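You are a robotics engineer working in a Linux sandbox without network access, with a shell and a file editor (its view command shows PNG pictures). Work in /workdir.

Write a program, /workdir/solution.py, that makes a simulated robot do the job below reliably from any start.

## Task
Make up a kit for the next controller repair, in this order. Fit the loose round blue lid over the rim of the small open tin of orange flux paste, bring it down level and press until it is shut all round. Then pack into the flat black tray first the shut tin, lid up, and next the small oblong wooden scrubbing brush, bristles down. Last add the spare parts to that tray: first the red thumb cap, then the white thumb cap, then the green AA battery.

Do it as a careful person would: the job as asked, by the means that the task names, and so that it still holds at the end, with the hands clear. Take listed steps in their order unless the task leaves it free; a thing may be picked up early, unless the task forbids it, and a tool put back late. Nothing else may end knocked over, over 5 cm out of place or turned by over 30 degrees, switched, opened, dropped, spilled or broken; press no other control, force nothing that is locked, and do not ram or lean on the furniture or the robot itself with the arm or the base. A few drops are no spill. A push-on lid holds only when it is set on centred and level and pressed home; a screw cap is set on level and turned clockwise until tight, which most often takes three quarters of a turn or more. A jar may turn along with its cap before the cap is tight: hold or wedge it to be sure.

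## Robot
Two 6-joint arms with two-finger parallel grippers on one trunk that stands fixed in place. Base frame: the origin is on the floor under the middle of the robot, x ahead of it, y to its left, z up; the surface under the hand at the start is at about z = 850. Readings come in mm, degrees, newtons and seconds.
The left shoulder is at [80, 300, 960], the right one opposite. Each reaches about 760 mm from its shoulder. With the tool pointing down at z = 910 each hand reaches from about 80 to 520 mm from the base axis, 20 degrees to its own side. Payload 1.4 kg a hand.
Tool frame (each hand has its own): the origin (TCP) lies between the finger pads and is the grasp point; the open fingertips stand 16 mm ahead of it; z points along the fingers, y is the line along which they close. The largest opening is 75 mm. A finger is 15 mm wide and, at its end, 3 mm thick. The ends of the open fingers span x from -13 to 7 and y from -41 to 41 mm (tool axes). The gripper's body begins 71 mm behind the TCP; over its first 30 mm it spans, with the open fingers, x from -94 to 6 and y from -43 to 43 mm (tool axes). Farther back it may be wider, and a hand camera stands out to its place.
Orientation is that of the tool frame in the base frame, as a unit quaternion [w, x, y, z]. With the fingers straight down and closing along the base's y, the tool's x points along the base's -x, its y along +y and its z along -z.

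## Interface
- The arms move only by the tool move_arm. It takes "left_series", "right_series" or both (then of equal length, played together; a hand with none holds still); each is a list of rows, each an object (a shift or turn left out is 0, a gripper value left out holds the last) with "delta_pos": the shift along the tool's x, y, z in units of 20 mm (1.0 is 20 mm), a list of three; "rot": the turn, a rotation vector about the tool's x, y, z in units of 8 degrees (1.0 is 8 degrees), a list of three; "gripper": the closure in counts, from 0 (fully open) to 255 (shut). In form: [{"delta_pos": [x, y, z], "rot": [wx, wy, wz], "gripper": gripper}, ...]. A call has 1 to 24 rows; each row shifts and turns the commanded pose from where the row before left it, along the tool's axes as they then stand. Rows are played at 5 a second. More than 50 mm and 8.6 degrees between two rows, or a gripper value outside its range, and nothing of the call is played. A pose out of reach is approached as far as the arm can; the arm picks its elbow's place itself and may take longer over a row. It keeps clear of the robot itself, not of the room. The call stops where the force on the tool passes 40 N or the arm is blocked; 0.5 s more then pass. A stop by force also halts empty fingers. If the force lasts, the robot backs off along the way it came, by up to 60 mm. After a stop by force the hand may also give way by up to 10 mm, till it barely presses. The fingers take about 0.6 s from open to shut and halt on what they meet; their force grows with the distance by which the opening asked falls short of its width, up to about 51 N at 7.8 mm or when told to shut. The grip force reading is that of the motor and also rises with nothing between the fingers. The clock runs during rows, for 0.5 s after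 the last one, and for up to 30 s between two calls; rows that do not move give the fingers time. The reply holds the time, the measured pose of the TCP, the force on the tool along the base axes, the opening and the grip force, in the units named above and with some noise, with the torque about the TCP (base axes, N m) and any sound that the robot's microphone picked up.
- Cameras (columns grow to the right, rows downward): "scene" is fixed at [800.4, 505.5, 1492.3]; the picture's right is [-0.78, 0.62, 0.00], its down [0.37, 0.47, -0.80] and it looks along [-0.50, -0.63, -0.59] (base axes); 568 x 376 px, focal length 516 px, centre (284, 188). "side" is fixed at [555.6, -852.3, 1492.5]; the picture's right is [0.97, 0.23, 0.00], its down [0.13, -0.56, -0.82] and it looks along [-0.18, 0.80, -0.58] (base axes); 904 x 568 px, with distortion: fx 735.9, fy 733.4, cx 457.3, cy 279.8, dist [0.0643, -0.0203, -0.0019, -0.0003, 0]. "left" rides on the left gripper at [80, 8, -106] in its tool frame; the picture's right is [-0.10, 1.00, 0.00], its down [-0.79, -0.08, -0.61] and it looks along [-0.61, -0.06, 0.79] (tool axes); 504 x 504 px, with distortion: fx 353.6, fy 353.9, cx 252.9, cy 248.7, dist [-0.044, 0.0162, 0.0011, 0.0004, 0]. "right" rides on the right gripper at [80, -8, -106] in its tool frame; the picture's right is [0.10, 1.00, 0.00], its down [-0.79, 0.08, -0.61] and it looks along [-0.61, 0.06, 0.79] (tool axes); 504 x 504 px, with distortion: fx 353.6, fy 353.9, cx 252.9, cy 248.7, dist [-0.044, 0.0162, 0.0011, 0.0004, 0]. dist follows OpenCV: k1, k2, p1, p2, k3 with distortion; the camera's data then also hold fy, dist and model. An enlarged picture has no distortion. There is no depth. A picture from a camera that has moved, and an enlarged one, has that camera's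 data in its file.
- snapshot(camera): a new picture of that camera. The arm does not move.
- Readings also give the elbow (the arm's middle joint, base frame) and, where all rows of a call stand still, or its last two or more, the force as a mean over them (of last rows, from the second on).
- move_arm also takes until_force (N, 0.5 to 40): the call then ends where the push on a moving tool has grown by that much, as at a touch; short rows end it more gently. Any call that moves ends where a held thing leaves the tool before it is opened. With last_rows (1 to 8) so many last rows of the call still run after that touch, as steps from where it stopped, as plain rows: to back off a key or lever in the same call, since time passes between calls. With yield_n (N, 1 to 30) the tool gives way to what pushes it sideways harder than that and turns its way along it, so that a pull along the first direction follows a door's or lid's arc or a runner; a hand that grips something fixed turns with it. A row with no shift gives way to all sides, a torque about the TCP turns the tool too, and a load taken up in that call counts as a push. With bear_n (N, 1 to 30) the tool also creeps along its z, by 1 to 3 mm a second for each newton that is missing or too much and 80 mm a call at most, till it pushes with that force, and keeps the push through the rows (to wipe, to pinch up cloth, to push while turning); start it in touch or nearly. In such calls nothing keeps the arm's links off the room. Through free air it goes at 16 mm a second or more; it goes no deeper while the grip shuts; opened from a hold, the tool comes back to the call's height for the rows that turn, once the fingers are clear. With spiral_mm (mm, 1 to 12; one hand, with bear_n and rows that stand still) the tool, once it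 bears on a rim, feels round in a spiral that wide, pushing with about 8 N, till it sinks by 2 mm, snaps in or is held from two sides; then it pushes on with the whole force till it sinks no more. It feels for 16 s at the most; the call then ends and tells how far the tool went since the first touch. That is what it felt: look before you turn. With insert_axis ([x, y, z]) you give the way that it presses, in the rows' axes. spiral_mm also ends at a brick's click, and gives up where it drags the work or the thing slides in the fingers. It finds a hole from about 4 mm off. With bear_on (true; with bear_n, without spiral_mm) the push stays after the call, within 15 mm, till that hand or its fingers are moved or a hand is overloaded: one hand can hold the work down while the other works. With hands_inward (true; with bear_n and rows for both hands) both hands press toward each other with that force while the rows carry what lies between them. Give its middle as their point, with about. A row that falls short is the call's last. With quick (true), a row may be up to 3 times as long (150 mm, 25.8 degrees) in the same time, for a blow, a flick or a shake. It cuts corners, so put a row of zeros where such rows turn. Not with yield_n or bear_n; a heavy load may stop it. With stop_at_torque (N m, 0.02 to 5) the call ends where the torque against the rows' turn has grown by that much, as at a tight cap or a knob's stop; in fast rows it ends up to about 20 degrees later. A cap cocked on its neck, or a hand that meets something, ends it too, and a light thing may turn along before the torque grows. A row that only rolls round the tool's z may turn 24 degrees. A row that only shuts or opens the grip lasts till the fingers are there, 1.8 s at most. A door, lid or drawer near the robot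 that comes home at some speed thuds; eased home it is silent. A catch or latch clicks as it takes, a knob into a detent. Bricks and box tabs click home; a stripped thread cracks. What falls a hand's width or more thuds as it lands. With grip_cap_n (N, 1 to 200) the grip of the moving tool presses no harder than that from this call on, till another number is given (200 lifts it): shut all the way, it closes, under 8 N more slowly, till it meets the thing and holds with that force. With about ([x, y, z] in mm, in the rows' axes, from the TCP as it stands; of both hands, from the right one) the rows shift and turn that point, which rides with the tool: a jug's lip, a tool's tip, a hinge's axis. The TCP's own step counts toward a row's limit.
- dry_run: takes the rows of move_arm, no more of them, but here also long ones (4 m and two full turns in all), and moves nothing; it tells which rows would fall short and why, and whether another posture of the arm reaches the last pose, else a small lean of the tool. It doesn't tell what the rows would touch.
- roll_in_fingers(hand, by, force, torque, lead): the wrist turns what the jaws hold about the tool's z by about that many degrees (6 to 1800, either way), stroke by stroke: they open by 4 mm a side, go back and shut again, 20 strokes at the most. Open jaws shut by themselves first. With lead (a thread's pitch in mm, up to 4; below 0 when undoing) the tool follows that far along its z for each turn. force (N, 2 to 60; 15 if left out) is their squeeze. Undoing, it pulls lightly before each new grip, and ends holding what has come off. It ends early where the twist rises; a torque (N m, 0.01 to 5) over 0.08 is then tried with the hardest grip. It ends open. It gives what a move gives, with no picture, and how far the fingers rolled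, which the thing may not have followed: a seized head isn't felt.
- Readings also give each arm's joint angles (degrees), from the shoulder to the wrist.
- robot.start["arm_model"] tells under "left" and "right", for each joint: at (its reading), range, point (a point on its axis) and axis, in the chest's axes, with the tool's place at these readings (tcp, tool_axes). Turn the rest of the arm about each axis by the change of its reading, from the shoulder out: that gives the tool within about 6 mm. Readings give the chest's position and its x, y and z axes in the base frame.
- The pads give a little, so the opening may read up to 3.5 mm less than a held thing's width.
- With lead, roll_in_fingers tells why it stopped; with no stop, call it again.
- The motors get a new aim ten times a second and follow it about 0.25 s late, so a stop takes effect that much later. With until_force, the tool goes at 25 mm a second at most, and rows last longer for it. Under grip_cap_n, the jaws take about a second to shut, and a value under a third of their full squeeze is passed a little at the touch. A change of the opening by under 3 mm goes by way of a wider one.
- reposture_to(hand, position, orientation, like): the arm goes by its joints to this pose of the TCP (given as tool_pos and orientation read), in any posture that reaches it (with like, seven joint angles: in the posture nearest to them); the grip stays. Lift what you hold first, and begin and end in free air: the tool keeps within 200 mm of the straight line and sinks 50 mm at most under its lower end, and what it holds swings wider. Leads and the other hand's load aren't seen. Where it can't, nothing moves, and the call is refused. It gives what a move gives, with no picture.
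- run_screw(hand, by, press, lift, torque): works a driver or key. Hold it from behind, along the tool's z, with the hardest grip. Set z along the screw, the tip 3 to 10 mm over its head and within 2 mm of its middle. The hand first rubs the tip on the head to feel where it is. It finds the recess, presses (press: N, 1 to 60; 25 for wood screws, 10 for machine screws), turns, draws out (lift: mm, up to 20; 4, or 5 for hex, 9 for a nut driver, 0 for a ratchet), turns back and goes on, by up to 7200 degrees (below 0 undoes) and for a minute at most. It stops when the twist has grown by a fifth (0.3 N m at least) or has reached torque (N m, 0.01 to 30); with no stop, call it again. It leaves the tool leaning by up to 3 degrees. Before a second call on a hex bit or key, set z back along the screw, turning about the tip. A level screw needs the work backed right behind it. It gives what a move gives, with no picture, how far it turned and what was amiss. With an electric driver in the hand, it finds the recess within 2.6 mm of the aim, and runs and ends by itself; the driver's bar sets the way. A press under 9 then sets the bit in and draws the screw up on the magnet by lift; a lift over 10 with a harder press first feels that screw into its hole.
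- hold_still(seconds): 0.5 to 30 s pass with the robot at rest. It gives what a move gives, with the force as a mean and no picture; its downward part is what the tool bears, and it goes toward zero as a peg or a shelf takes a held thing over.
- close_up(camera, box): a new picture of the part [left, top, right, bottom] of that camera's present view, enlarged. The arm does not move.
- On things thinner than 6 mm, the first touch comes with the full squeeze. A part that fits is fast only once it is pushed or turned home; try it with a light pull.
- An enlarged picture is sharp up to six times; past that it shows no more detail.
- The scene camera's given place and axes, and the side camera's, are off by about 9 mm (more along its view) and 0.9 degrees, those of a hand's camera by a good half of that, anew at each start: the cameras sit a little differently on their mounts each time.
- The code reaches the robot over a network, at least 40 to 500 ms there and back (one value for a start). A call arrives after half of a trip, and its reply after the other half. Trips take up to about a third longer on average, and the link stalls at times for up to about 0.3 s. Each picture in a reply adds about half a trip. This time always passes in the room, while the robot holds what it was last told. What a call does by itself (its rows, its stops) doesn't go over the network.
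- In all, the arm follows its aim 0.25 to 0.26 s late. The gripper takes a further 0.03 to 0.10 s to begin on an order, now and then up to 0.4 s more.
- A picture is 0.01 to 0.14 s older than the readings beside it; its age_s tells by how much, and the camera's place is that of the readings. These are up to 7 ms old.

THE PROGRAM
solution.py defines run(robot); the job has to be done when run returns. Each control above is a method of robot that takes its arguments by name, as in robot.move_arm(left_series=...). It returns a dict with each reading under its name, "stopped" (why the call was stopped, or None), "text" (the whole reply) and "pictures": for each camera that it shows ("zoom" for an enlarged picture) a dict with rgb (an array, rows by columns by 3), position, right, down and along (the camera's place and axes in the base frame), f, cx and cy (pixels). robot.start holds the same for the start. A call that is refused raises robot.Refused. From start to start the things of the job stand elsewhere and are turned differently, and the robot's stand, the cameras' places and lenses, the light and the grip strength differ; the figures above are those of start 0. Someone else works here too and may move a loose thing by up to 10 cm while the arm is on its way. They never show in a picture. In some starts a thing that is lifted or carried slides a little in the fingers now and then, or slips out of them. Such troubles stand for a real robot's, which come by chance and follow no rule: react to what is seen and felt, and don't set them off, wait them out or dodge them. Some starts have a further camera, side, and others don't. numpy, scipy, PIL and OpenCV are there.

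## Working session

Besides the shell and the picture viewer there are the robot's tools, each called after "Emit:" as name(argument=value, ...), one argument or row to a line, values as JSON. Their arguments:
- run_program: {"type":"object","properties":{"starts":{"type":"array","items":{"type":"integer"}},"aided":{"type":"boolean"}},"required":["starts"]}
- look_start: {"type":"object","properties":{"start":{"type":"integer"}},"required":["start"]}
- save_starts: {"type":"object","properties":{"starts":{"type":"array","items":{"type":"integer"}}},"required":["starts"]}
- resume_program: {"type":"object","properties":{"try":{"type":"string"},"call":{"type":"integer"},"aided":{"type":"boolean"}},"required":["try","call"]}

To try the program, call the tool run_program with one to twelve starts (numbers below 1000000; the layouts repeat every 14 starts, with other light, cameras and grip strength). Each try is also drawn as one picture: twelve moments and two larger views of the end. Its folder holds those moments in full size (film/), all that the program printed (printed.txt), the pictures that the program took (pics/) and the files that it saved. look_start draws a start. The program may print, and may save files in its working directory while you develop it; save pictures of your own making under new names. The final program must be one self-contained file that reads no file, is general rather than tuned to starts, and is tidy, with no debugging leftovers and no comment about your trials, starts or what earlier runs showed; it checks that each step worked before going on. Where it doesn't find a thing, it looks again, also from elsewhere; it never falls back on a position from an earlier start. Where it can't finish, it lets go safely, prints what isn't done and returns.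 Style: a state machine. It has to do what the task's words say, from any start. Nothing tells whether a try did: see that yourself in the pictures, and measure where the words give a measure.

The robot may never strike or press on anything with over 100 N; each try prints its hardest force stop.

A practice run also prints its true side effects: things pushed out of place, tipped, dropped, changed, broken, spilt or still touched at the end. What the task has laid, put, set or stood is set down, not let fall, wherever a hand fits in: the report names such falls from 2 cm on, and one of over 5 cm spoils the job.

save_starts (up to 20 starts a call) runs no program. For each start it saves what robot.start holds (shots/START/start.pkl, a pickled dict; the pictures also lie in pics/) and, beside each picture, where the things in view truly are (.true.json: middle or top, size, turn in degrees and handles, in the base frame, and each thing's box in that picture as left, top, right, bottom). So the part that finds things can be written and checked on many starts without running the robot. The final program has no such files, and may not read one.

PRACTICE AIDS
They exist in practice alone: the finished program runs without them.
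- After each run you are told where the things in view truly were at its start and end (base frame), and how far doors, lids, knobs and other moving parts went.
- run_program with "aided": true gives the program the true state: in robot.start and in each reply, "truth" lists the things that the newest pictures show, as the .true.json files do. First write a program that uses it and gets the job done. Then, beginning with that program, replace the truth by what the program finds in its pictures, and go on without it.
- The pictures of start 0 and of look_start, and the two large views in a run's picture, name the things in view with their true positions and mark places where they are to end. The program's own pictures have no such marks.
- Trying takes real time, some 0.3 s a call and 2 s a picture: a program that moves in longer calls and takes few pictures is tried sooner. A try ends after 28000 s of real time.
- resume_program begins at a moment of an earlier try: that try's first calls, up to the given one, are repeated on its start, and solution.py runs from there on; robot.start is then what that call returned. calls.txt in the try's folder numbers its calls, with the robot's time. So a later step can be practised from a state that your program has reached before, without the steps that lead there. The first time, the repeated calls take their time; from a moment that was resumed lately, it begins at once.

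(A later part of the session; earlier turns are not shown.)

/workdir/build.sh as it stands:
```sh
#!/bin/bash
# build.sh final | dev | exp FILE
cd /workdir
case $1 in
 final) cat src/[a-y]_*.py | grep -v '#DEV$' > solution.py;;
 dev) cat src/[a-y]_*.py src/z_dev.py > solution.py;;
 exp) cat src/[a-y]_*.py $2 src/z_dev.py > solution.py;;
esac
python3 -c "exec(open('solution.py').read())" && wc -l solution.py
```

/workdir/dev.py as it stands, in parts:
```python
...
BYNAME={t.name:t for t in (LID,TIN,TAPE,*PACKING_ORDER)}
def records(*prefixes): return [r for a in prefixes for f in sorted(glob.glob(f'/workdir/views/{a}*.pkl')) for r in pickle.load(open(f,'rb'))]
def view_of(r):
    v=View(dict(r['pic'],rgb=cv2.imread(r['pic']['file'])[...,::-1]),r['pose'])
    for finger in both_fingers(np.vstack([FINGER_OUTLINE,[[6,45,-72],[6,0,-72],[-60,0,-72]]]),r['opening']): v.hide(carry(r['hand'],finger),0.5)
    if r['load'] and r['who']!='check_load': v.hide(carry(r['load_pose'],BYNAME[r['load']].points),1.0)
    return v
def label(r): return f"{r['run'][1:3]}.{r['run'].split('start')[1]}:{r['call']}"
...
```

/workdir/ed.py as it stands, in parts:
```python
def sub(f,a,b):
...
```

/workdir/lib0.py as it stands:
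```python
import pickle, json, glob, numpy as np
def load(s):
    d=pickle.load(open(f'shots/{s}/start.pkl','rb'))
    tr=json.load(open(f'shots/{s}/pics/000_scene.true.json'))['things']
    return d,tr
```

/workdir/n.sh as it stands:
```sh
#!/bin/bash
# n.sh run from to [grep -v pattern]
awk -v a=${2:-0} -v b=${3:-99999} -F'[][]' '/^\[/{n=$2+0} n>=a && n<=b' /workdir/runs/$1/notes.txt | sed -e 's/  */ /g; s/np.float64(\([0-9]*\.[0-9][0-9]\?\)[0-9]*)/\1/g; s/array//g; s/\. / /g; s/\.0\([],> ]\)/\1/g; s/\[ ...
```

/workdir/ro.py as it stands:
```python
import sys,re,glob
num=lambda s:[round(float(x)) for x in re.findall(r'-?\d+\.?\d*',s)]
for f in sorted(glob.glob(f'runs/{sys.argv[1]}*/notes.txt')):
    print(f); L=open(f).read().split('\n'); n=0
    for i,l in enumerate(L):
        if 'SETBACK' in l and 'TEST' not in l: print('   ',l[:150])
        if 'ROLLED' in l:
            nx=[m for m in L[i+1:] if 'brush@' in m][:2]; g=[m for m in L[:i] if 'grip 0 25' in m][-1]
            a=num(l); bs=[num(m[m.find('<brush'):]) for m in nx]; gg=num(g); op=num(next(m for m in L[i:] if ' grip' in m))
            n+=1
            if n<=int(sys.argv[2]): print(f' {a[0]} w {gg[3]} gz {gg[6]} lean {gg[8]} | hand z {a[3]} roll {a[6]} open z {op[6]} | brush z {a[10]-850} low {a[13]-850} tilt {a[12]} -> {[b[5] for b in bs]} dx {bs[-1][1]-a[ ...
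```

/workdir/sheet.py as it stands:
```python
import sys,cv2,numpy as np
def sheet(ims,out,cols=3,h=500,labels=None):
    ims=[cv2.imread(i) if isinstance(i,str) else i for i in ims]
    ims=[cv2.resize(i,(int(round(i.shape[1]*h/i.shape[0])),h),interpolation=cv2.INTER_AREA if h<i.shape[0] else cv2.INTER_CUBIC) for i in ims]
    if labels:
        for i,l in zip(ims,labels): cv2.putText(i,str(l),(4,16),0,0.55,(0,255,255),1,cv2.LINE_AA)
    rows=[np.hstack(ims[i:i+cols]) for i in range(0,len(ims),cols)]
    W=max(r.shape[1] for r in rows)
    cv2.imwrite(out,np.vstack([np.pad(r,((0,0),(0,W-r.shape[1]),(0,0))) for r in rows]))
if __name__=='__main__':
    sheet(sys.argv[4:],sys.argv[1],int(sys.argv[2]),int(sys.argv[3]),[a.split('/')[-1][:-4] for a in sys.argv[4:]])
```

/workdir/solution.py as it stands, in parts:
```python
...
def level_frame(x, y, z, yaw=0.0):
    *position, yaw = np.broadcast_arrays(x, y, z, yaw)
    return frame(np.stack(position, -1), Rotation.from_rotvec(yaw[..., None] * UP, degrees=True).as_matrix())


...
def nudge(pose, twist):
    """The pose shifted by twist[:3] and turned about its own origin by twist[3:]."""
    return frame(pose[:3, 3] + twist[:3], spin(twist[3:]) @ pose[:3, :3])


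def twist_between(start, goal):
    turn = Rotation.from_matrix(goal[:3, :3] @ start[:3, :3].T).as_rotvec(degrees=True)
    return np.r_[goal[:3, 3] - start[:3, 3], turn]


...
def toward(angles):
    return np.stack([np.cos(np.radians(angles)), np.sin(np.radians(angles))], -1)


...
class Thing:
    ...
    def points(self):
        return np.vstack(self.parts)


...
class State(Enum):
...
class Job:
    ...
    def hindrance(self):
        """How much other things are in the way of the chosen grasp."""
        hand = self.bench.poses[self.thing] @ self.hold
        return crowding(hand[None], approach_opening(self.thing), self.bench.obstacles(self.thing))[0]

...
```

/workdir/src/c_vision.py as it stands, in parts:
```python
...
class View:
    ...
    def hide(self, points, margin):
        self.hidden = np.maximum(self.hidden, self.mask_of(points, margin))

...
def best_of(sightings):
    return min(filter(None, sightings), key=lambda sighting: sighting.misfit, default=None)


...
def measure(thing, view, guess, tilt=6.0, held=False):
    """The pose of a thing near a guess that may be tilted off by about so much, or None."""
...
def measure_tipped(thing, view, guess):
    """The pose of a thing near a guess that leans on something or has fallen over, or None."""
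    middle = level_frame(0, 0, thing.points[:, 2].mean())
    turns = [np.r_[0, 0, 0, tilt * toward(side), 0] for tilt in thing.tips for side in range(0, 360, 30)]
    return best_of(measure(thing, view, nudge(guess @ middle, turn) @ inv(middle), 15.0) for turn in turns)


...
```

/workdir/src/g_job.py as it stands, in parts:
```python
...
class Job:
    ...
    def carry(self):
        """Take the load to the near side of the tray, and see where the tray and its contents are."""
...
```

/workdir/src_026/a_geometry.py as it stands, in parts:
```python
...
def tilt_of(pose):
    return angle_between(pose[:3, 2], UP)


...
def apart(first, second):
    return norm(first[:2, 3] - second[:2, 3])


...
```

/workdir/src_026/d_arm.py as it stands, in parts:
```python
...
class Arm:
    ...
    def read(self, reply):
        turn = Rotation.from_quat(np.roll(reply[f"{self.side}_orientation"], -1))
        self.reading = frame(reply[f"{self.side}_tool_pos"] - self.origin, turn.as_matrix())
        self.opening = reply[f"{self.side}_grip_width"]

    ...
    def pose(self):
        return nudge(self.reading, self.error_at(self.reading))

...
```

Emit:
run_program(
  starts=[2,6,8],
  aided=true,
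)

```text
start 2: the program ran to its end; ended at 808 s after 355 calls; force stops 0; side effects: none; picture: runs/027_start2/film.png
truly, at the start (base frame, mm): flux tin middle [454.0, -277.0, 859.0], turned -33.0 degrees; board tray top [570.0, 30.0, 852.0], turned -90.0 degrees; board brush middle [555.0, -193.0, 867.0], turned 11.0 degrees; spare thumb cap middle [458.0, 177.0, 859.0], turned 23.0 degrees; spare thumb cap middle [309.0, 148.0, 859.0], turned -167.0 degrees; aa battery middle [359.0, 50.0, 857.0], turned 176.0 degrees; sponge middle [600.0, 220.0, 866.0]; rubber stamp middle [615.0, 385.0, 889.0], turned -90.0 degrees; repair ticket middle [587.0, 500.0, 850.0], turned -90.0 degrees; new joystick module middle [696.0, 210.0, 863.0], turned -90.0 degrees; tweezers middle [641.0, -618.0, 853.0], turned -90.0 degrees; scrap tray middle [720.0, 300.0, 867.0], turned -90.0 degrees; board tray middle [570.0, 30.0, 856.0], turned -90.0 degrees; new joystick module middle [696.0, 172.0, 863.0], turned -90.0 degrees; worn joystick module middle [723.0, 322.0, 863.0], turned -90.0 degrees; tweezers leg middle [646.0, -620.0, 853.0], turned to -0.0 degrees (shut 0.0, open 4.0)
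truly, at the end (base frame, mm): flux tin middle [454.0, -277.0, 859.0], turned -33.0 degrees; board tray top [571.0, 30.0, 852.0], turned -90.0 degrees; board brush middle [630.0, -39.0, 876.0], turned 90.0 degrees; spare thumb cap middle [458.0, 177.0, 859.0], turned 23.0 degrees; spare thumb cap middle [309.0, 148.0, 859.0], turned -167.0 degrees; aa battery middle [359.0, 50.0, 857.0], turned 176.0 degrees; repair ticket middle [587.0, 500.0, 850.0], turned -90.0 degrees; rubber stamp middle [615.0, 385.0, 889.0], turned -90.0 degrees; tweezers middle [641.0, -618.0, 853.0], turned -90.0 degrees; ink pad middle [700.0, 495.0, 858.0], turned -90.0 degrees; tweezers leg middle [646.0, -620.0, 853.0], turned to -0.0 degrees (shut 0.0, open 4.0); pry tool middle [666.0, -605.0, 852.0], turned -94.0 degrees; sponge middle [600.0, 220.0, 866.0]; flux tin lid middle [420.0, -110.0, 854.0], turned -90.0 degrees
truly, parts that move: tweezers leg turns from 0 (shut) to 4 (open) degrees: -0 at the start, -0 to -0 on the way, -0 at the end; flux remover spray trigger turns from 0 (shut) to 20 (open) degrees: -0 at the start, -0 to -0 on the way, -0 at the end; ultrasonic cleaner start button slides from 0 (shut) to 2 (open) mm: -0 at the start, -0 to -0 on the way, -0 at the end
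CARRY: TEST DROP
CARRY: TEST DROP
CARRY: TEST DROP
CARRY: TEST DROP
CARRY: TEST DROP
CARRY: TEST DROP
GRASP: the brush is not in the fingers
Not done: pack the brush
calls 355 pics 94 cpu 42

start 6: the program ran to its end; ended at 494 s after 265 calls; force stops 1, the hardest at 40 N; side effects: none; picture: runs/027_start6/film.png
truly, at the start (base frame, mm): flux tin middle [514.0, -219.0, 859.0], turned -99.0 degrees; board tray top [562.0, 18.0, 852.0], turned 1.0 degrees; board brush middle [696.0, -133.0, 867.0], turned -23.0 degrees; spare thumb cap middle [465.0, 186.0, 859.0], turned 24.0 degrees; spare thumb cap middle [392.0, 154.0, 859.0], turned 153.0 degrees; aa battery middle [322.0, 61.0, 857.0], turned -56.0 degrees; flux tin lid middle [420.0, -110.0, 854.0], turned -90.0 degrees; sponge middle [600.0, 220.0, 866.0]; rubber stamp middle [615.0, 385.0, 889.0], turned -90.0 degrees; insulating tape middle [420.0, -40.0, 859.0], turned -90.0 degrees; repair ticket middle [587.0, 500.0, 850.0], turned -90.0 degrees; new joystick module middle [696.0, 210.0, 863.0], turned -90.0 degrees; scrap tray middle [720.0, 300.0, 867.0], turned -90.0 degrees; new joystick module middle [696.0, 172.0, 863.0], turned -90.0 degrees; worn joystick module middle [723.0, 283.0, 863.0], turned -50.0 degrees; board tray middle [562.0, 18.0, 856.0], turned 1.0 degrees
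truly, at the end (base frame, mm): flux tin middle [514.0, -219.0, 859.0], turned -99.0 degrees; board tray top [562.0, 17.0, 852.0], turned 1.0 degrees; board brush middle [589.0, 57.0, 869.0], turned 34.0 degrees; spare thumb cap middle [465.0, 186.0, 859.0], turned 24.0 degrees; spare thumb cap middle [392.0, 154.0, 859.0], turned 153.0 degrees; aa battery middle [322.0, 61.0, 857.0], turned -56.0 degrees; board tray middle [562.0, 17.0, 856.0], turned 1.0 degrees; insulating tape middle [420.0, -40.0, 859.0], turned -90.0 degrees; flux tin lid middle [420.0, -110.0, 854.0], turned -90.0 degrees; new joystick module middle [696.0, 134.0, 863.0], turned -90.0 degrees; sponge middle [600.0, 220.0, 866.0]; new joystick module middle [696.0, 172.0, 863.0], turned -90.0 degrees; new thumb cap middle [742.0, 134.0, 861.0], turned -90.0 degrees; used thumb cap middle [778.0, -10.0, 859.0], turned -90.0 degrees; parts tray middle [720.0, 170.0, 861.0], turned -90.0 degrees; used thumb cap middle [778.0, 35.0, 859.0], turned -90.0 degrees
truly, parts that move: flux remover spray trigger turns from 0 (shut) to 20 (open) degrees: -0 at the start, -0 to -0 on the way, -0 at the end; ultrasonic cleaner start button slides from 0 (shut) to 2 (open) mm: -0 at the start, -0 to -0 on the way, -0 at the end; battery charger left release latch turns from 0 (shut) to 12 (open) degrees: -0 at the start, -0 to -0 on the way, -0 at the end; tweezers leg turns from 0 (shut) to 4 (open) degrees: -0 at the start, -0 to -0 on the way, -0 at the end
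CARRY: TEST DROP
CARRY: TEST DROP
CARRY: TEST DROP
CARRY: TEST DROP
CARRY: the right arm was stopped: stopped in row 4 (right hand): the force on the tool passed its limit at 40 N (the readings are from after the stop); the commanded pose is now the measured one
CARRY: TEST DROP
calls 265 pics 61 cpu 23

start 8: the program ran to its end; ended at 558 s after 265 calls; force stops 0; side effects: none; picture: runs/027_start8/film.png
truly, at the start (base frame, mm): flux tin middle [514.0, -327.0, 859.0], turned 174.0 degrees; board tray top [620.0, -70.0, 852.0], turned -90.0 degrees; board brush middle [723.0, -351.0, 867.0], turned -129.0 degrees; spare thumb cap middle [576.0, 135.0, 859.0], turned 137.0 degrees; spare thumb cap middle [350.0, 24.0, 859.0], turned 150.0 degrees; aa battery middle [474.0, -70.0, 857.0], turned 31.0 degrees; repair ticket middle [637.0, 400.0, 850.0], turned -90.0 degrees; rubber stamp middle [665.0, 285.0, 889.0], turned -90.0 degrees; sponge middle [650.0, 120.0, 866.0]; ink pad middle [750.0, 395.0, 858.0], turned -90.0 degrees; worn joystick module middle [773.0, 222.0, 863.0], turned -90.0 degrees; scrap tray middle [770.0, 200.0, 867.0], turned -90.0 degrees; worn joystick module middle [773.0, 183.0, 863.0], turned -50.0 degrees; new joystick module middle [746.0, 110.0, 863.0], turned -90.0 degrees; flux tin lid middle [470.0, -210.0, 854.0], turned -90.0 degrees; new joystick module middle [746.0, 72.0, 863.0], turned -90.0 degrees
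truly, at the end (base frame, mm): flux tin middle [514.0, -327.0, 859.0], turned 174.0 degrees; board tray top [615.0, -81.0, 852.0], turned -86.0 degrees; board brush middle [589.0, -116.0, 869.0], turned -159.0 degrees; spare thumb cap middle [576.0, 135.0, 859.0], turned 137.0 degrees; spare thumb cap middle [350.0, 24.0, 859.0], turned 150.0 degrees; aa battery middle [474.0, -70.0, 857.0], turned 31.0 degrees; insulating tape middle [470.0, -140.0, 859.0], turned -90.0 degrees; flux tin lid middle [470.0, -210.0, 854.0], turned -90.0 degrees; board tray middle [615.0, -81.0, 856.0], turned -86.0 degrees; new joystick module middle [746.0, 34.0, 863.0], turned -90.0 degrees; sponge middle [650.0, 120.0, 866.0]; used thumb cap middle [828.0, -110.0, 859.0], turned -90.0 degrees; new joystick module middle [746.0, 72.0, 863.0], turned -90.0 degrees; used thumb cap middle [828.0, -65.0, 859.0], turned -90.0 degrees; flux remover spray trigger middle [860.0, -186.0, 1030.0], turned to -0.0 degrees (shut 0.0, open 20.0); new thumb cap middle [792.0, 34.0, 861.0], turned -90.0 degrees
truly, parts that move: tweezers leg turns from 0 (shut) to 4 (open) degrees: -0 at the start, -0 to -0 on the way, -0 at the end; flux remover spray trigger turns from 0 (shut) to 20 (open) degrees: -0 at the start, -0 to -0 on the way, -0 at the end; battery charger right release latch turns from 0 (shut) to 12 (open) degrees: -0 at the start, -0 to -0 on the way, -0 at the end; ultrasonic cleaner start button slides from 0 (shut) to 2 (open) mm: -0 at the start, -0 to -0 on the way, -0 at the end
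CARRY: the right arm was stopped: stopped in row 5 (right hand): the held thing left the tool; the commanded pose is now the measured one
CARRY: TEST DROP
CARRY: TEST DROP
CARRY: TEST DROP
CARRY: TEST DROP
CARRY: TEST DROP
calls 265 pics 65 cpu 22
```

```bash
cd /workdir && sed -i "s/if 'brush@' in m\]\[:3\]/if 'brush@' in m][:2]/" ro.py; python3 ro.py 027 20
```

```text
runs/027_start2/notes.txt
 65 w 33 gz 31 lean 40 | hand z 24 roll -63 open z 24 | brush z 22 low -2 tilt 26 -> [0, 0] dx -5
    [266] SETBACK the brush is not in the fingers <brush@266 [631.0, -39.0, 876.0] yaw 90.0 tilt 10 z [851.0, 901.0]>
runs/027_start6/notes.txt
 153 w 34 gz 26 lean 50 | hand z 32 roll 64 open z 38 | brush z 23 low -2 tilt 25 -> [0, 0] dx -10
    [184] SETBACK the right arm was stopped: stopped in row 4 (right hand): the force on the tool passed its limit at 40 N (the readings are from after th
runs/027_start8/notes.txt
    [34] SETBACK the right arm was stopped: stopped in row 5 (right hand): the held thing left the tool; the commanded pose is now the measured one <brush
 82 w 33 gz 29 lean 50 | hand z 22 roll -62 open z 28 | brush z 22 low -2 tilt 27 -> [0, 0] dx -6
 206 w 27 gz 31 lean 36 | hand z 27 roll -64 open z 27 | brush z 24 low -2 tilt 116 -> [90, 90] dx -5
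 228 w 33 gz 25 lean 30 | hand z 24 roll -63 open z 26 | brush z 23 low -2 tilt 26 -> [0, 0] dx -6
```

```bash
cd /workdir && W=190 ./n.sh 027_start2 240 310 "slack" | head -90; W=190 ./n.sh 027_start6 179 186
```

```text
[240] calib brush new [0 0 -13.7 1.4 0.3] chi 87.77 mis 0.87
[240] seen brush [621.9 -35.6 15.7 88.8] ASKEW 1 <brush@240 [629 -37 876] yaw 90 tilt 10 z [851 900]>
[240] == APPROACH brush
[240] plan 30.68 [('right' 50 31)] [0 0 22.9 -25 50 0]
[242] move left [296.5 484.6 100 38 10 0] off [1 1.3 -0.8 -0.5 -0.4 0.3] F [-1.2 -1.9 -0.9] w 75.10
[244] move right [621.8 -35 75.6 63.8 48.9 -0.9] off [2.2 -3.2 0.6 -0.5 -0.1 -0.2] F [-7.9 -2.4 -1.7] w 75.20
[246] calib brush new [0 0 -6.5 9.4 1.1] chi 245.66 mis 0.00
[246] seen brush [628 -28.6 8.5 90.5] ASKEW 9 <brush@246 [629 -37 876] yaw 90 tilt 10 z [851 900]>
[246] == APPROACH brush
[246] plan 35.48 [('left' 45 35)] [18.3 0 22.8 -155 45 0]
[248] move right [296.5 -484.8 100 -38 10 0] off [5.2 -1.4 -0.5 0.7 0.3 0.2] F [-3.9 3.5 -2.6] w 75.20
[249] move right [296.5 -484.8 100 -38 10 0] off [2.5 -2.4 -0.5 0.1 -0 0.2] F [3 -1.8 1] w 75.20
[251] move left [624.1 -5.5 65.1 -64.7 54 -3] off [0.8 2.9 0.1 0.1 -0.1 -0.3] F [1.4 -0.1 1] w 75.10
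[253] examine failed brush [628 -28.6 8.5 90.5] <brush@253 [629 -37 876] yaw 90 tilt 10 z [851 900]>
[254] calib brush new [0 0 -17.1 0 5.4] chi 110.92 mis 0.75
[254] seen brush [619.9 -29.7 19.1 93.5] ASKEW 5 <brush@254 [629 -37 876] yaw 90 tilt 10 z [851 900]>
[254] == APPROACH brush
[254] plan 23.85 [('left' 50 24)] [9.2 0 22.9 -165 50 0]
[255] move left [612.5 -18.6 78.8 -71.4 51.7 5.1] off [-2.4 -0.4 2.6 -0.4 0.2 -0.6] F [10.5 -4 2.5] w 75.10
[257] calib brush new [0 0 -19.4 -1.8 1.6] chi 128.55 mis 0.95
[257] seen brush [617.6 -26 21.4 93.4] ASKEW 2 <brush@257 [629 -37 876] yaw 90 tilt 10 z [851 900]>
[257] == GRASP brush
[258] grip 69.60 30 -> 69.70 [609.9 -18.9 81.1 -71.7 51.9 4.5]
[259] move left [600.1 -10.7 68.5 -71.7 48.8 2.1] off [0.1 -0.5 -3.7 -0.1 -0.2 -0.5] F [-8.5 4 -1.7] w 69.70
[260] move left [600.1 -10.7 68.5 -71.7 48.8 2.1] off [-0.9 -0.6 -6.9 -0.2 -0.4 -0.4] F [1.3 -1 0.1] w 69.70
[261] move left [600.1 -10.7 68.5 -71.7 48.8 2.1] off [1 -0 6.3 0 0.1 0.5] F [4 -1.3 0.8] w 69.70
[262] move left [605.9 -13.1 47.5 -71.7 48.8 2.1] off [-0.5 0.7 -0.3 0.2 -0.1 0.1] F [-1.2 0 1.5] w 69.70
[263] move left [606.7 -13.4 44.5 -71.7 48.8 2.1] off [-0.3 1.3 -6.5 0.1 -0.5 -0.3] F [-14.9 5 -2.4] w 69.70
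[264] move left [606.7 -13.4 44.5 -71.7 48.8 2.1] off [0.2 -1.6 1.6 -0.1 0.2 -0] F [2.3 -0.6 -0.1] w 69.70
[265] move left [606.7 -13.4 44.5 -71.7 48.8 2.1] off [0.5 0.4 -3.2 0.1 -0.1 -0.2] F [7.8 -2.7 0.2] w 69.70
[266] grip 0 25 -> 0.00 [608.8 -13.7 48.8 -71.8 49.2 2.8]
[266] SETBACK the brush is not in the fingers <brush@266 [631 -39 876] yaw 90 tilt 10 z [851 901]>
[266] == RECOVER brush
[268] move left [605.3 -12.2 60 -71.8 49.2 2.8] off [-2.1 1.1 -9.9 0 -0.8 -0.9] F [0 -0.5 -2.6] w 0.00
[269] move left [605.3 -12.2 60 -71.8 49.2 2.8] off [0.9 -0.6 5.2 0.1 0.4 0.4] F [12.4 -5.1 2.3] w 0.00
[270] grip 75.00 30 -> 74.90 [605.9 -12.5 67.4 -71.9 49.7 3.3]
[270] == FIND_NEXT brush
[271] move left [518.4 30.6 130 -30.4 35 0] off [-1 -0.6 -2.9 -0 -0.5 -0.3] F [6.9 -3.1 0.1] w 74.90
[273] calib brush new [0 0 -6.8 8.8 1] chi 100.44 mis 0.24
[273] seen brush [619.2 -43.1 8.8 92.3] ASKEW 9 <brush@273 [630 -39 876] yaw 90 tilt 10 z [851 901]>
[273] == APPROACH brush
[273] plan 28.85 [('left' 45 29)] [9.2 0 22.8 -155 45 0]
[274] move left [616.5 -29.7 67 -62.9 53.3 -3.1] off [-1.1 -2 3.4 0 -0.1 0.2] F [-9.9 2.6 -1.6] w 74.90
[275] move left [616.5 -29.7 67 -62.9 53.3 -3.1] off [-2.5 1.6 -10.8 0.2 -1.1 -0.6] F [4.4 -2.4 1] w 74.90
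[276] move left [616.5 -29.7 67 -62.9 53.3 -3.1] off [-0.1 0.8 5.8 -0 0.4 0.1] F [-6.3 1.6 -0.6] w 74.90
[278] calib brush new [0 0 -8 11.1 -0.5] chi 240.69 mis 0.40
[278] seen brush [622.5 -42.8 10 89.7] ASKEW 11 <brush@278 [630 -39 876] yaw 90 tilt 10 z [851 901]>
[278] == APPROACH brush
[278] plan 38.64 [('left' 45 39)] [0 0 22.8 -150 45 0]
[279] move left [616.9 -35.9 69.5 -60.8 54.4 -5.9] off [-2.3 0.2 -3.2 -0.3 -0 -0.7] F [-13.3 5.7 -1.4] w 74.90
[281] calib brush new [0 0 -14.6 1.3 -2.9] chi 59.10 mis 0.83
[281] seen brush [617.1 -37.9 16.6 90.1] ASKEW 3 <brush@281 [630 -39 876] yaw 90 tilt 10 z [851 901]>
[281] == APPROACH brush
[281] plan 38.59 [('right' 50 39)] [0 0 22.9 -30 50 0]
[283] move left [296.5 484.6 100 38 10 0] off [1.6 2.8 1 -0.5 0 -0.3] F [-4.1 -5.3 -3] w 74.90
[285] move right [618.3 -37.4 76.5 60 47.4 1.9] off [0.7 -1.3 -0.5 -0.5 -0 -0] F [-1.9 -1.4 0.8] w 75.20
[287] calib brush new [0 0 -7.8 10.3 -0.1] chi 279.99 mis 0.00
[287] seen brush [626.9 -32.2 9.8 89.3] ASKEW 10 <brush@287 [630 -39 876] yaw 90 tilt 10 z [851 901]>
[287] == APPROACH brush
[287] plan 39.67 [('left' 45 40)] [9.2 0 22.8 -150 45 0]
[289] move right [296.5 -484.8 100 -38 10 0] off [3.7 -1.2 0.6 0.8 0 -0.3] F [1.6 0.7 -0.1] w 75.20
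[291] move left [623 -17.4 67.6 -61.1 54 -5.1] off [3.1 4.1 -0.2 0.3 0.2 0.2] F [-9.2 3.3 -2.2] w 74.90
[292] move left [623 -17.4 67.6 -61.1 54 -5.1] off [-1 -0.3 -1.2 0.2 -0.4 -0.5] F [-7.6 3.2 -0.8] w 74.90
[294] calib brush new [0 0 -12 3.1 -1.6] chi 40.73 mis 0.60
[294] seen brush [626 -51.6 14 84.8] ASKEW 3 <brush@294 [630 -39 876] yaw 90 tilt 10 z [851 901]>
[294] == APPROACH brush
[294] plan 31.47 [('right' 50 31)] [0 0 22.9 -25 50 0]
[296] move left [296.5 484.6 100 38 10 0] off [1.6 -0.5 0.4 -0.7 -0.2 0.1] F [-2.9 -4.2 -1.7] w 74.90
[298] move right [625.8 -50.6 73.8 59.7 46.5 -0.2] off [2.1 -3.7 -0.9 -0.5 -0.1 0.3] F [-13.4 -3.5 -2.8] w 75.20
[299] move right [625.8 -50.6 73.8 59.7 46.5 -0.2] off [0.7 -0.9 0.5 0.2 0 -0.1] F [0.2 -0.1 -0.7] w 75.20
[301] calib brush new [0 0 -8 10.2 0.1] chi 274.71 mis 0.00
[301] seen brush [627.5 -32.1 10 89.7] ASKEW 10 <brush@301 [630 -39 876] yaw 90 tilt 10 z [851 901]>
[301] == APPROACH brush
[301] plan 38.68 [('left' 45 39)] [9.2 0 22.8 -150 45 0]
[303] move right [296.5 -484.8 100 -38 10 0] off [3.7 -0.5 -0.6 0.9 0.1 -0] F [-2.9 3.9 -3.1] w 75.20
[305] move left [623.9 -17.6 67.9 -60.7 53.9 -5] off [0.9 2.9 1.1 0.3 -0.2 -0] F [-8.7 4.4 -1.8] w 74.90
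[307] calib brush new [0 0 -14.1 1.3 -1.4] chi 36.21 mis 0.56
[307] seen brush [623.4 -41.9 16.1 85.2] ASKEW 2 <brush@307 [630 -39 876] yaw 90 tilt 10 z [851 901]>
[307] == APPROACH brush
[307] plan 28.61 [('right' 50 29)] [-9.2 0 22.9 -20 50 0]
[309] move left [296.5 484.6 100 38 10 0] off [2.2 1 0.6 -0.9 -0.4 0] F [-3.3 -4.2 -2.2] w 74.90
[179] move right [485.2 -385.5 66.6 -55.2 30.3 -0.1] off [-1.1 0.7 -0.2 0.3 -0.2 -0.3] F [-1.1 0 -3.2] w 35.50
[180] load (([0  -0.1 -0.1 -0.1 -0.1 -0.1]) 0.05 ([481.4 -381.8 42.7 125.2]) 0.7) <brush@180 [500 -380 908] yaw -55 tilt 0 z [891 926]>
[180] == CARRY brush
[182] move right [524.3 -42.1 100 78.1 29.9 0] off [1.3 0.2 4.6 -0.1 0.1 -1.1] F [-12.4 -4.6 -5.7] w 35.50
[183] move right [524.3 -42.1 100 78.1 29.9 0] off [-2.8 -1 -11.9 -0 -1.1 1.3] F [8.9 3.9 1.5] w 35.50
[184] TEXT stopped in row 4 (right hand): the force on the tool passed its limit at 40 N (the readings are from after the stop); the commanded pose is now the measured one ['stopped in row 4
[184] SETBACK the right arm was stopped: stopped in row 4 (right hand): the force on the tool passed its limit at 40 N (the readings are from after the stop); the commanded pose is now the m
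[184] == RECOVER brush
[186] move right [527 -41.3 93.7 78.4 30.6 -0.8] off [-1.2 0.2 7.4 0.1 0.2 -0.3] F [14.3 6 4.3] w 35.50
```

```bash
cd /workdir && cat > e49.py <<'E'
from dev import *
from multiprocessing import Pool
def one(r):
    th=BYNAME[r['thing']]
    if not th.tips: return None
    v=view_of(r); g=r['guess']
    for o,p in r['poses'].items():
        if o not in (r['thing'],r['load']) and apart(p,v.pose)<apart(g,v.pose)-25: v.hide(carry(p,BYNAME[o].points),2.0)
    s=measure(th,v,g)
    if not s or s.misfit<0.35: return 0
    t=measure_tipped(th,v,g); T=r['truth'].get(r['thing'],{})
    return f"{label(r)} {r['thing']} {r['state']} true tilt {T.get('tilt')} level {s.misfit:.2f} t{tilt_of(s.pose):.0f} z{s.pose[2,3]:.0f} tipped "+(f"{t.misfit:.2f} t{tilt_of(t.pose):.0f} z{t.pose[2,3]:.0f}" if t else 'None')
if __name__=='__main__':
    R=[r for r in records('01','02') if r['who']=='examine']
    with Pool(2) as p: O=p.map(one,R)
    print(len(R),sum(o==0 for o in O)); print('\n'.join(sorted((o for o in O if o),key=lambda s:s.split(' ',1)[1])))
E
time python3 e49.py
```

```text
1096 776
17.27:124 brush FIND_NEXT true tilt 0 level 0.99 t0 z-8 tipped 0.00 t1 z4
18.26:175 white thumb cap APPROACH true tilt 0 level 0.37 t1 z-0 tipped 0.95 t47 z1
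18.32:169 white thumb cap APPROACH true tilt 0 level 0.38 t1 z2 tipped None
19.32:170 white thumb cap APPROACH true tilt 0 level 0.40 t1 z-1 tipped None
18.32:219 white thumb cap FIND_NEXT true tilt 0 level 0.36 t0 z0 tipped 0.61 t97 z13
17.18:203 white thumb cap FIND_NEXT true tilt 0 level 0.63 t0 z1 tipped 0.92 t92 z2
18.32:257 white thumb cap INSPECT true tilt 0 level 0.39 t0 z1 tipped 0.56 t101 z14
17.18:250 white thumb cap INSPECT true tilt 0 level 0.64 t0 z5 tipped None
18.29:226 white thumb cap INSPECT true tilt 0 level 0.67 t8 z-14 tipped None
real	0m12.584s
user	0m19.395s
sys	0m0.978s
```

```bash
cd /workdir && python3 - <<'E'
from ed import sub
sub('c',('def measure_tipped','def find_toppled_brush'),'''def measure_resting(thing, view, guess):
    """The pose of a thing near a guess, even if it leans on something or has fallen over, or None."""
    level = measure(thing, view, guess)
    if level and level.misfit < 0.4:
        return level
    middle = level_frame(0, 0, thing.points[:, 2].mean())
    turns = [np.r_[0, 0, 0, tilt * toward(side), 0] for tilt in thing.tips for side in range(0, 360, 30)]
    return best_of([level, *(measure(thing, view, nudge(guess @ middle, turn) @ inv(middle), 15.0) for turn in turns)])


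''')
sub('f','measure(thing, view, guess) or measure_tipped(thing, view, guess)','measure_resting(thing, view, guess)')
sub('g','''        as_planned = norm(twist_between(expected, bench.poses[thing])) < 8 and self.hindrance() < hindrance + 6
        return State.GRASP if as_planned else State.APPROACH
''','''        as_expected = norm(twist_between(expected, bench.poses[thing])) < (20 if thing in bench.askew else 8)
        return State.GRASP if as_expected and self.hindrance() < hindrance + 6 else State.APPROACH
''')
E
printf '\n' >> src/c_vision.py; tail -c 200 src/c_vision.py | cat -A | tail -4; tail -c 100 src/d_arm.py | cat -A | tail -3; head -3 src/d_arm.py; printf '\n\n' >> src/d_arm.py
./build.sh final; awk 'length>120{print FILENAME": "FNR": "length}' solution.py; python3 -m pyflakes solution.py; python3 -m pycodestyle --max-line-length=120 solution.py | head; grep -n -B3 "^# -----" solution.py | cut -c1-80
python3 - <<'E'
import ast,re,collections
s=open('/workdir/solution.py').read(); t=ast.parse(s)
names=set()
for n in ast.walk(t):
    if isinstance(n,(ast.FunctionDef,ast.ClassDef)): names.add(n.name)
    elif isinstance(n,ast.Name) and isinstance(n.ctx,ast.Store): names.add(n.id)
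    elif isinstance(n,ast.alias): names.add(n.asname or n.name)
    elif isinstance(n,ast.Attribute) and isinstance(n.ctx,ast.Store): names.add(n.attr)
print([n for n in names if len(re.findall(r'\b'+n+r'\b',s))<2])
E
```

```text
    return on_floor(sighting.pose) if sighting else guess$
$
$
$
        if sighting:$
            self.hold = inv(sighting.pose) @ self.pose$
$
# ---------------------------------------------------------------------------- the arms

HEADING, LEAN, ROLL = 3, 4, 5
1493 solution.py
16-from scipy.linalg import block_diag
17-from scipy.spatial.transform import Rotation
18-
19:# ---------------------------------------------------------------------------
--
113-    return points
114-
115-
116:# --------------------------------------------------------------------------
--
186-SWEEP = grid(np.arange(-480, 330, 200), [340, 510, 680])[:, ::-1]   # points
187-
188-
189:# --------------------------------------------------------------------------
--
535-
536-
537-
538:# --------------------------------------------------------------------------
--
854-
855-
856-
857:# --------------------------------------------------------------------------
--
1044-    return poses[(shortfall(arm.linkage.slack(poses), 15) + short + 3 * lea
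1045-
1046-
1047:# -------------------------------------------------------------------------
--
1202-        raise Setback(f"the {thing.name} was not found")
1203-
1204-
1205:# -------------------------------------------------------------------------
['recover', 'find_next', 'find_lid', 'press_lid', 'give_up', 'fit_lid', 'align_lid', 'approach', 'inspect', 'check_lid', 'set_down', 'roll_brush']
python3.13: No module named pyflakes
python3.13: No module named pycodestyle
```

```bash
cd /workdir && python3 - <<'E'
import glob
for f in sorted(glob.glob('src/[a-y]_*.py')):
    s=open(f).read().strip('\n')+'\n'
    open(f,'w').write(s if 'a_geo' in f else '\n\n'+s)
E
./build.sh final; grep -n -B3 "^# -----" solution.py | grep -c -- '-$'; grep -n "note(\|tru(\|DEV" solution.py; rm -rf src_028; cp -r src src_028
```

```text
1491 solution.py
19
```

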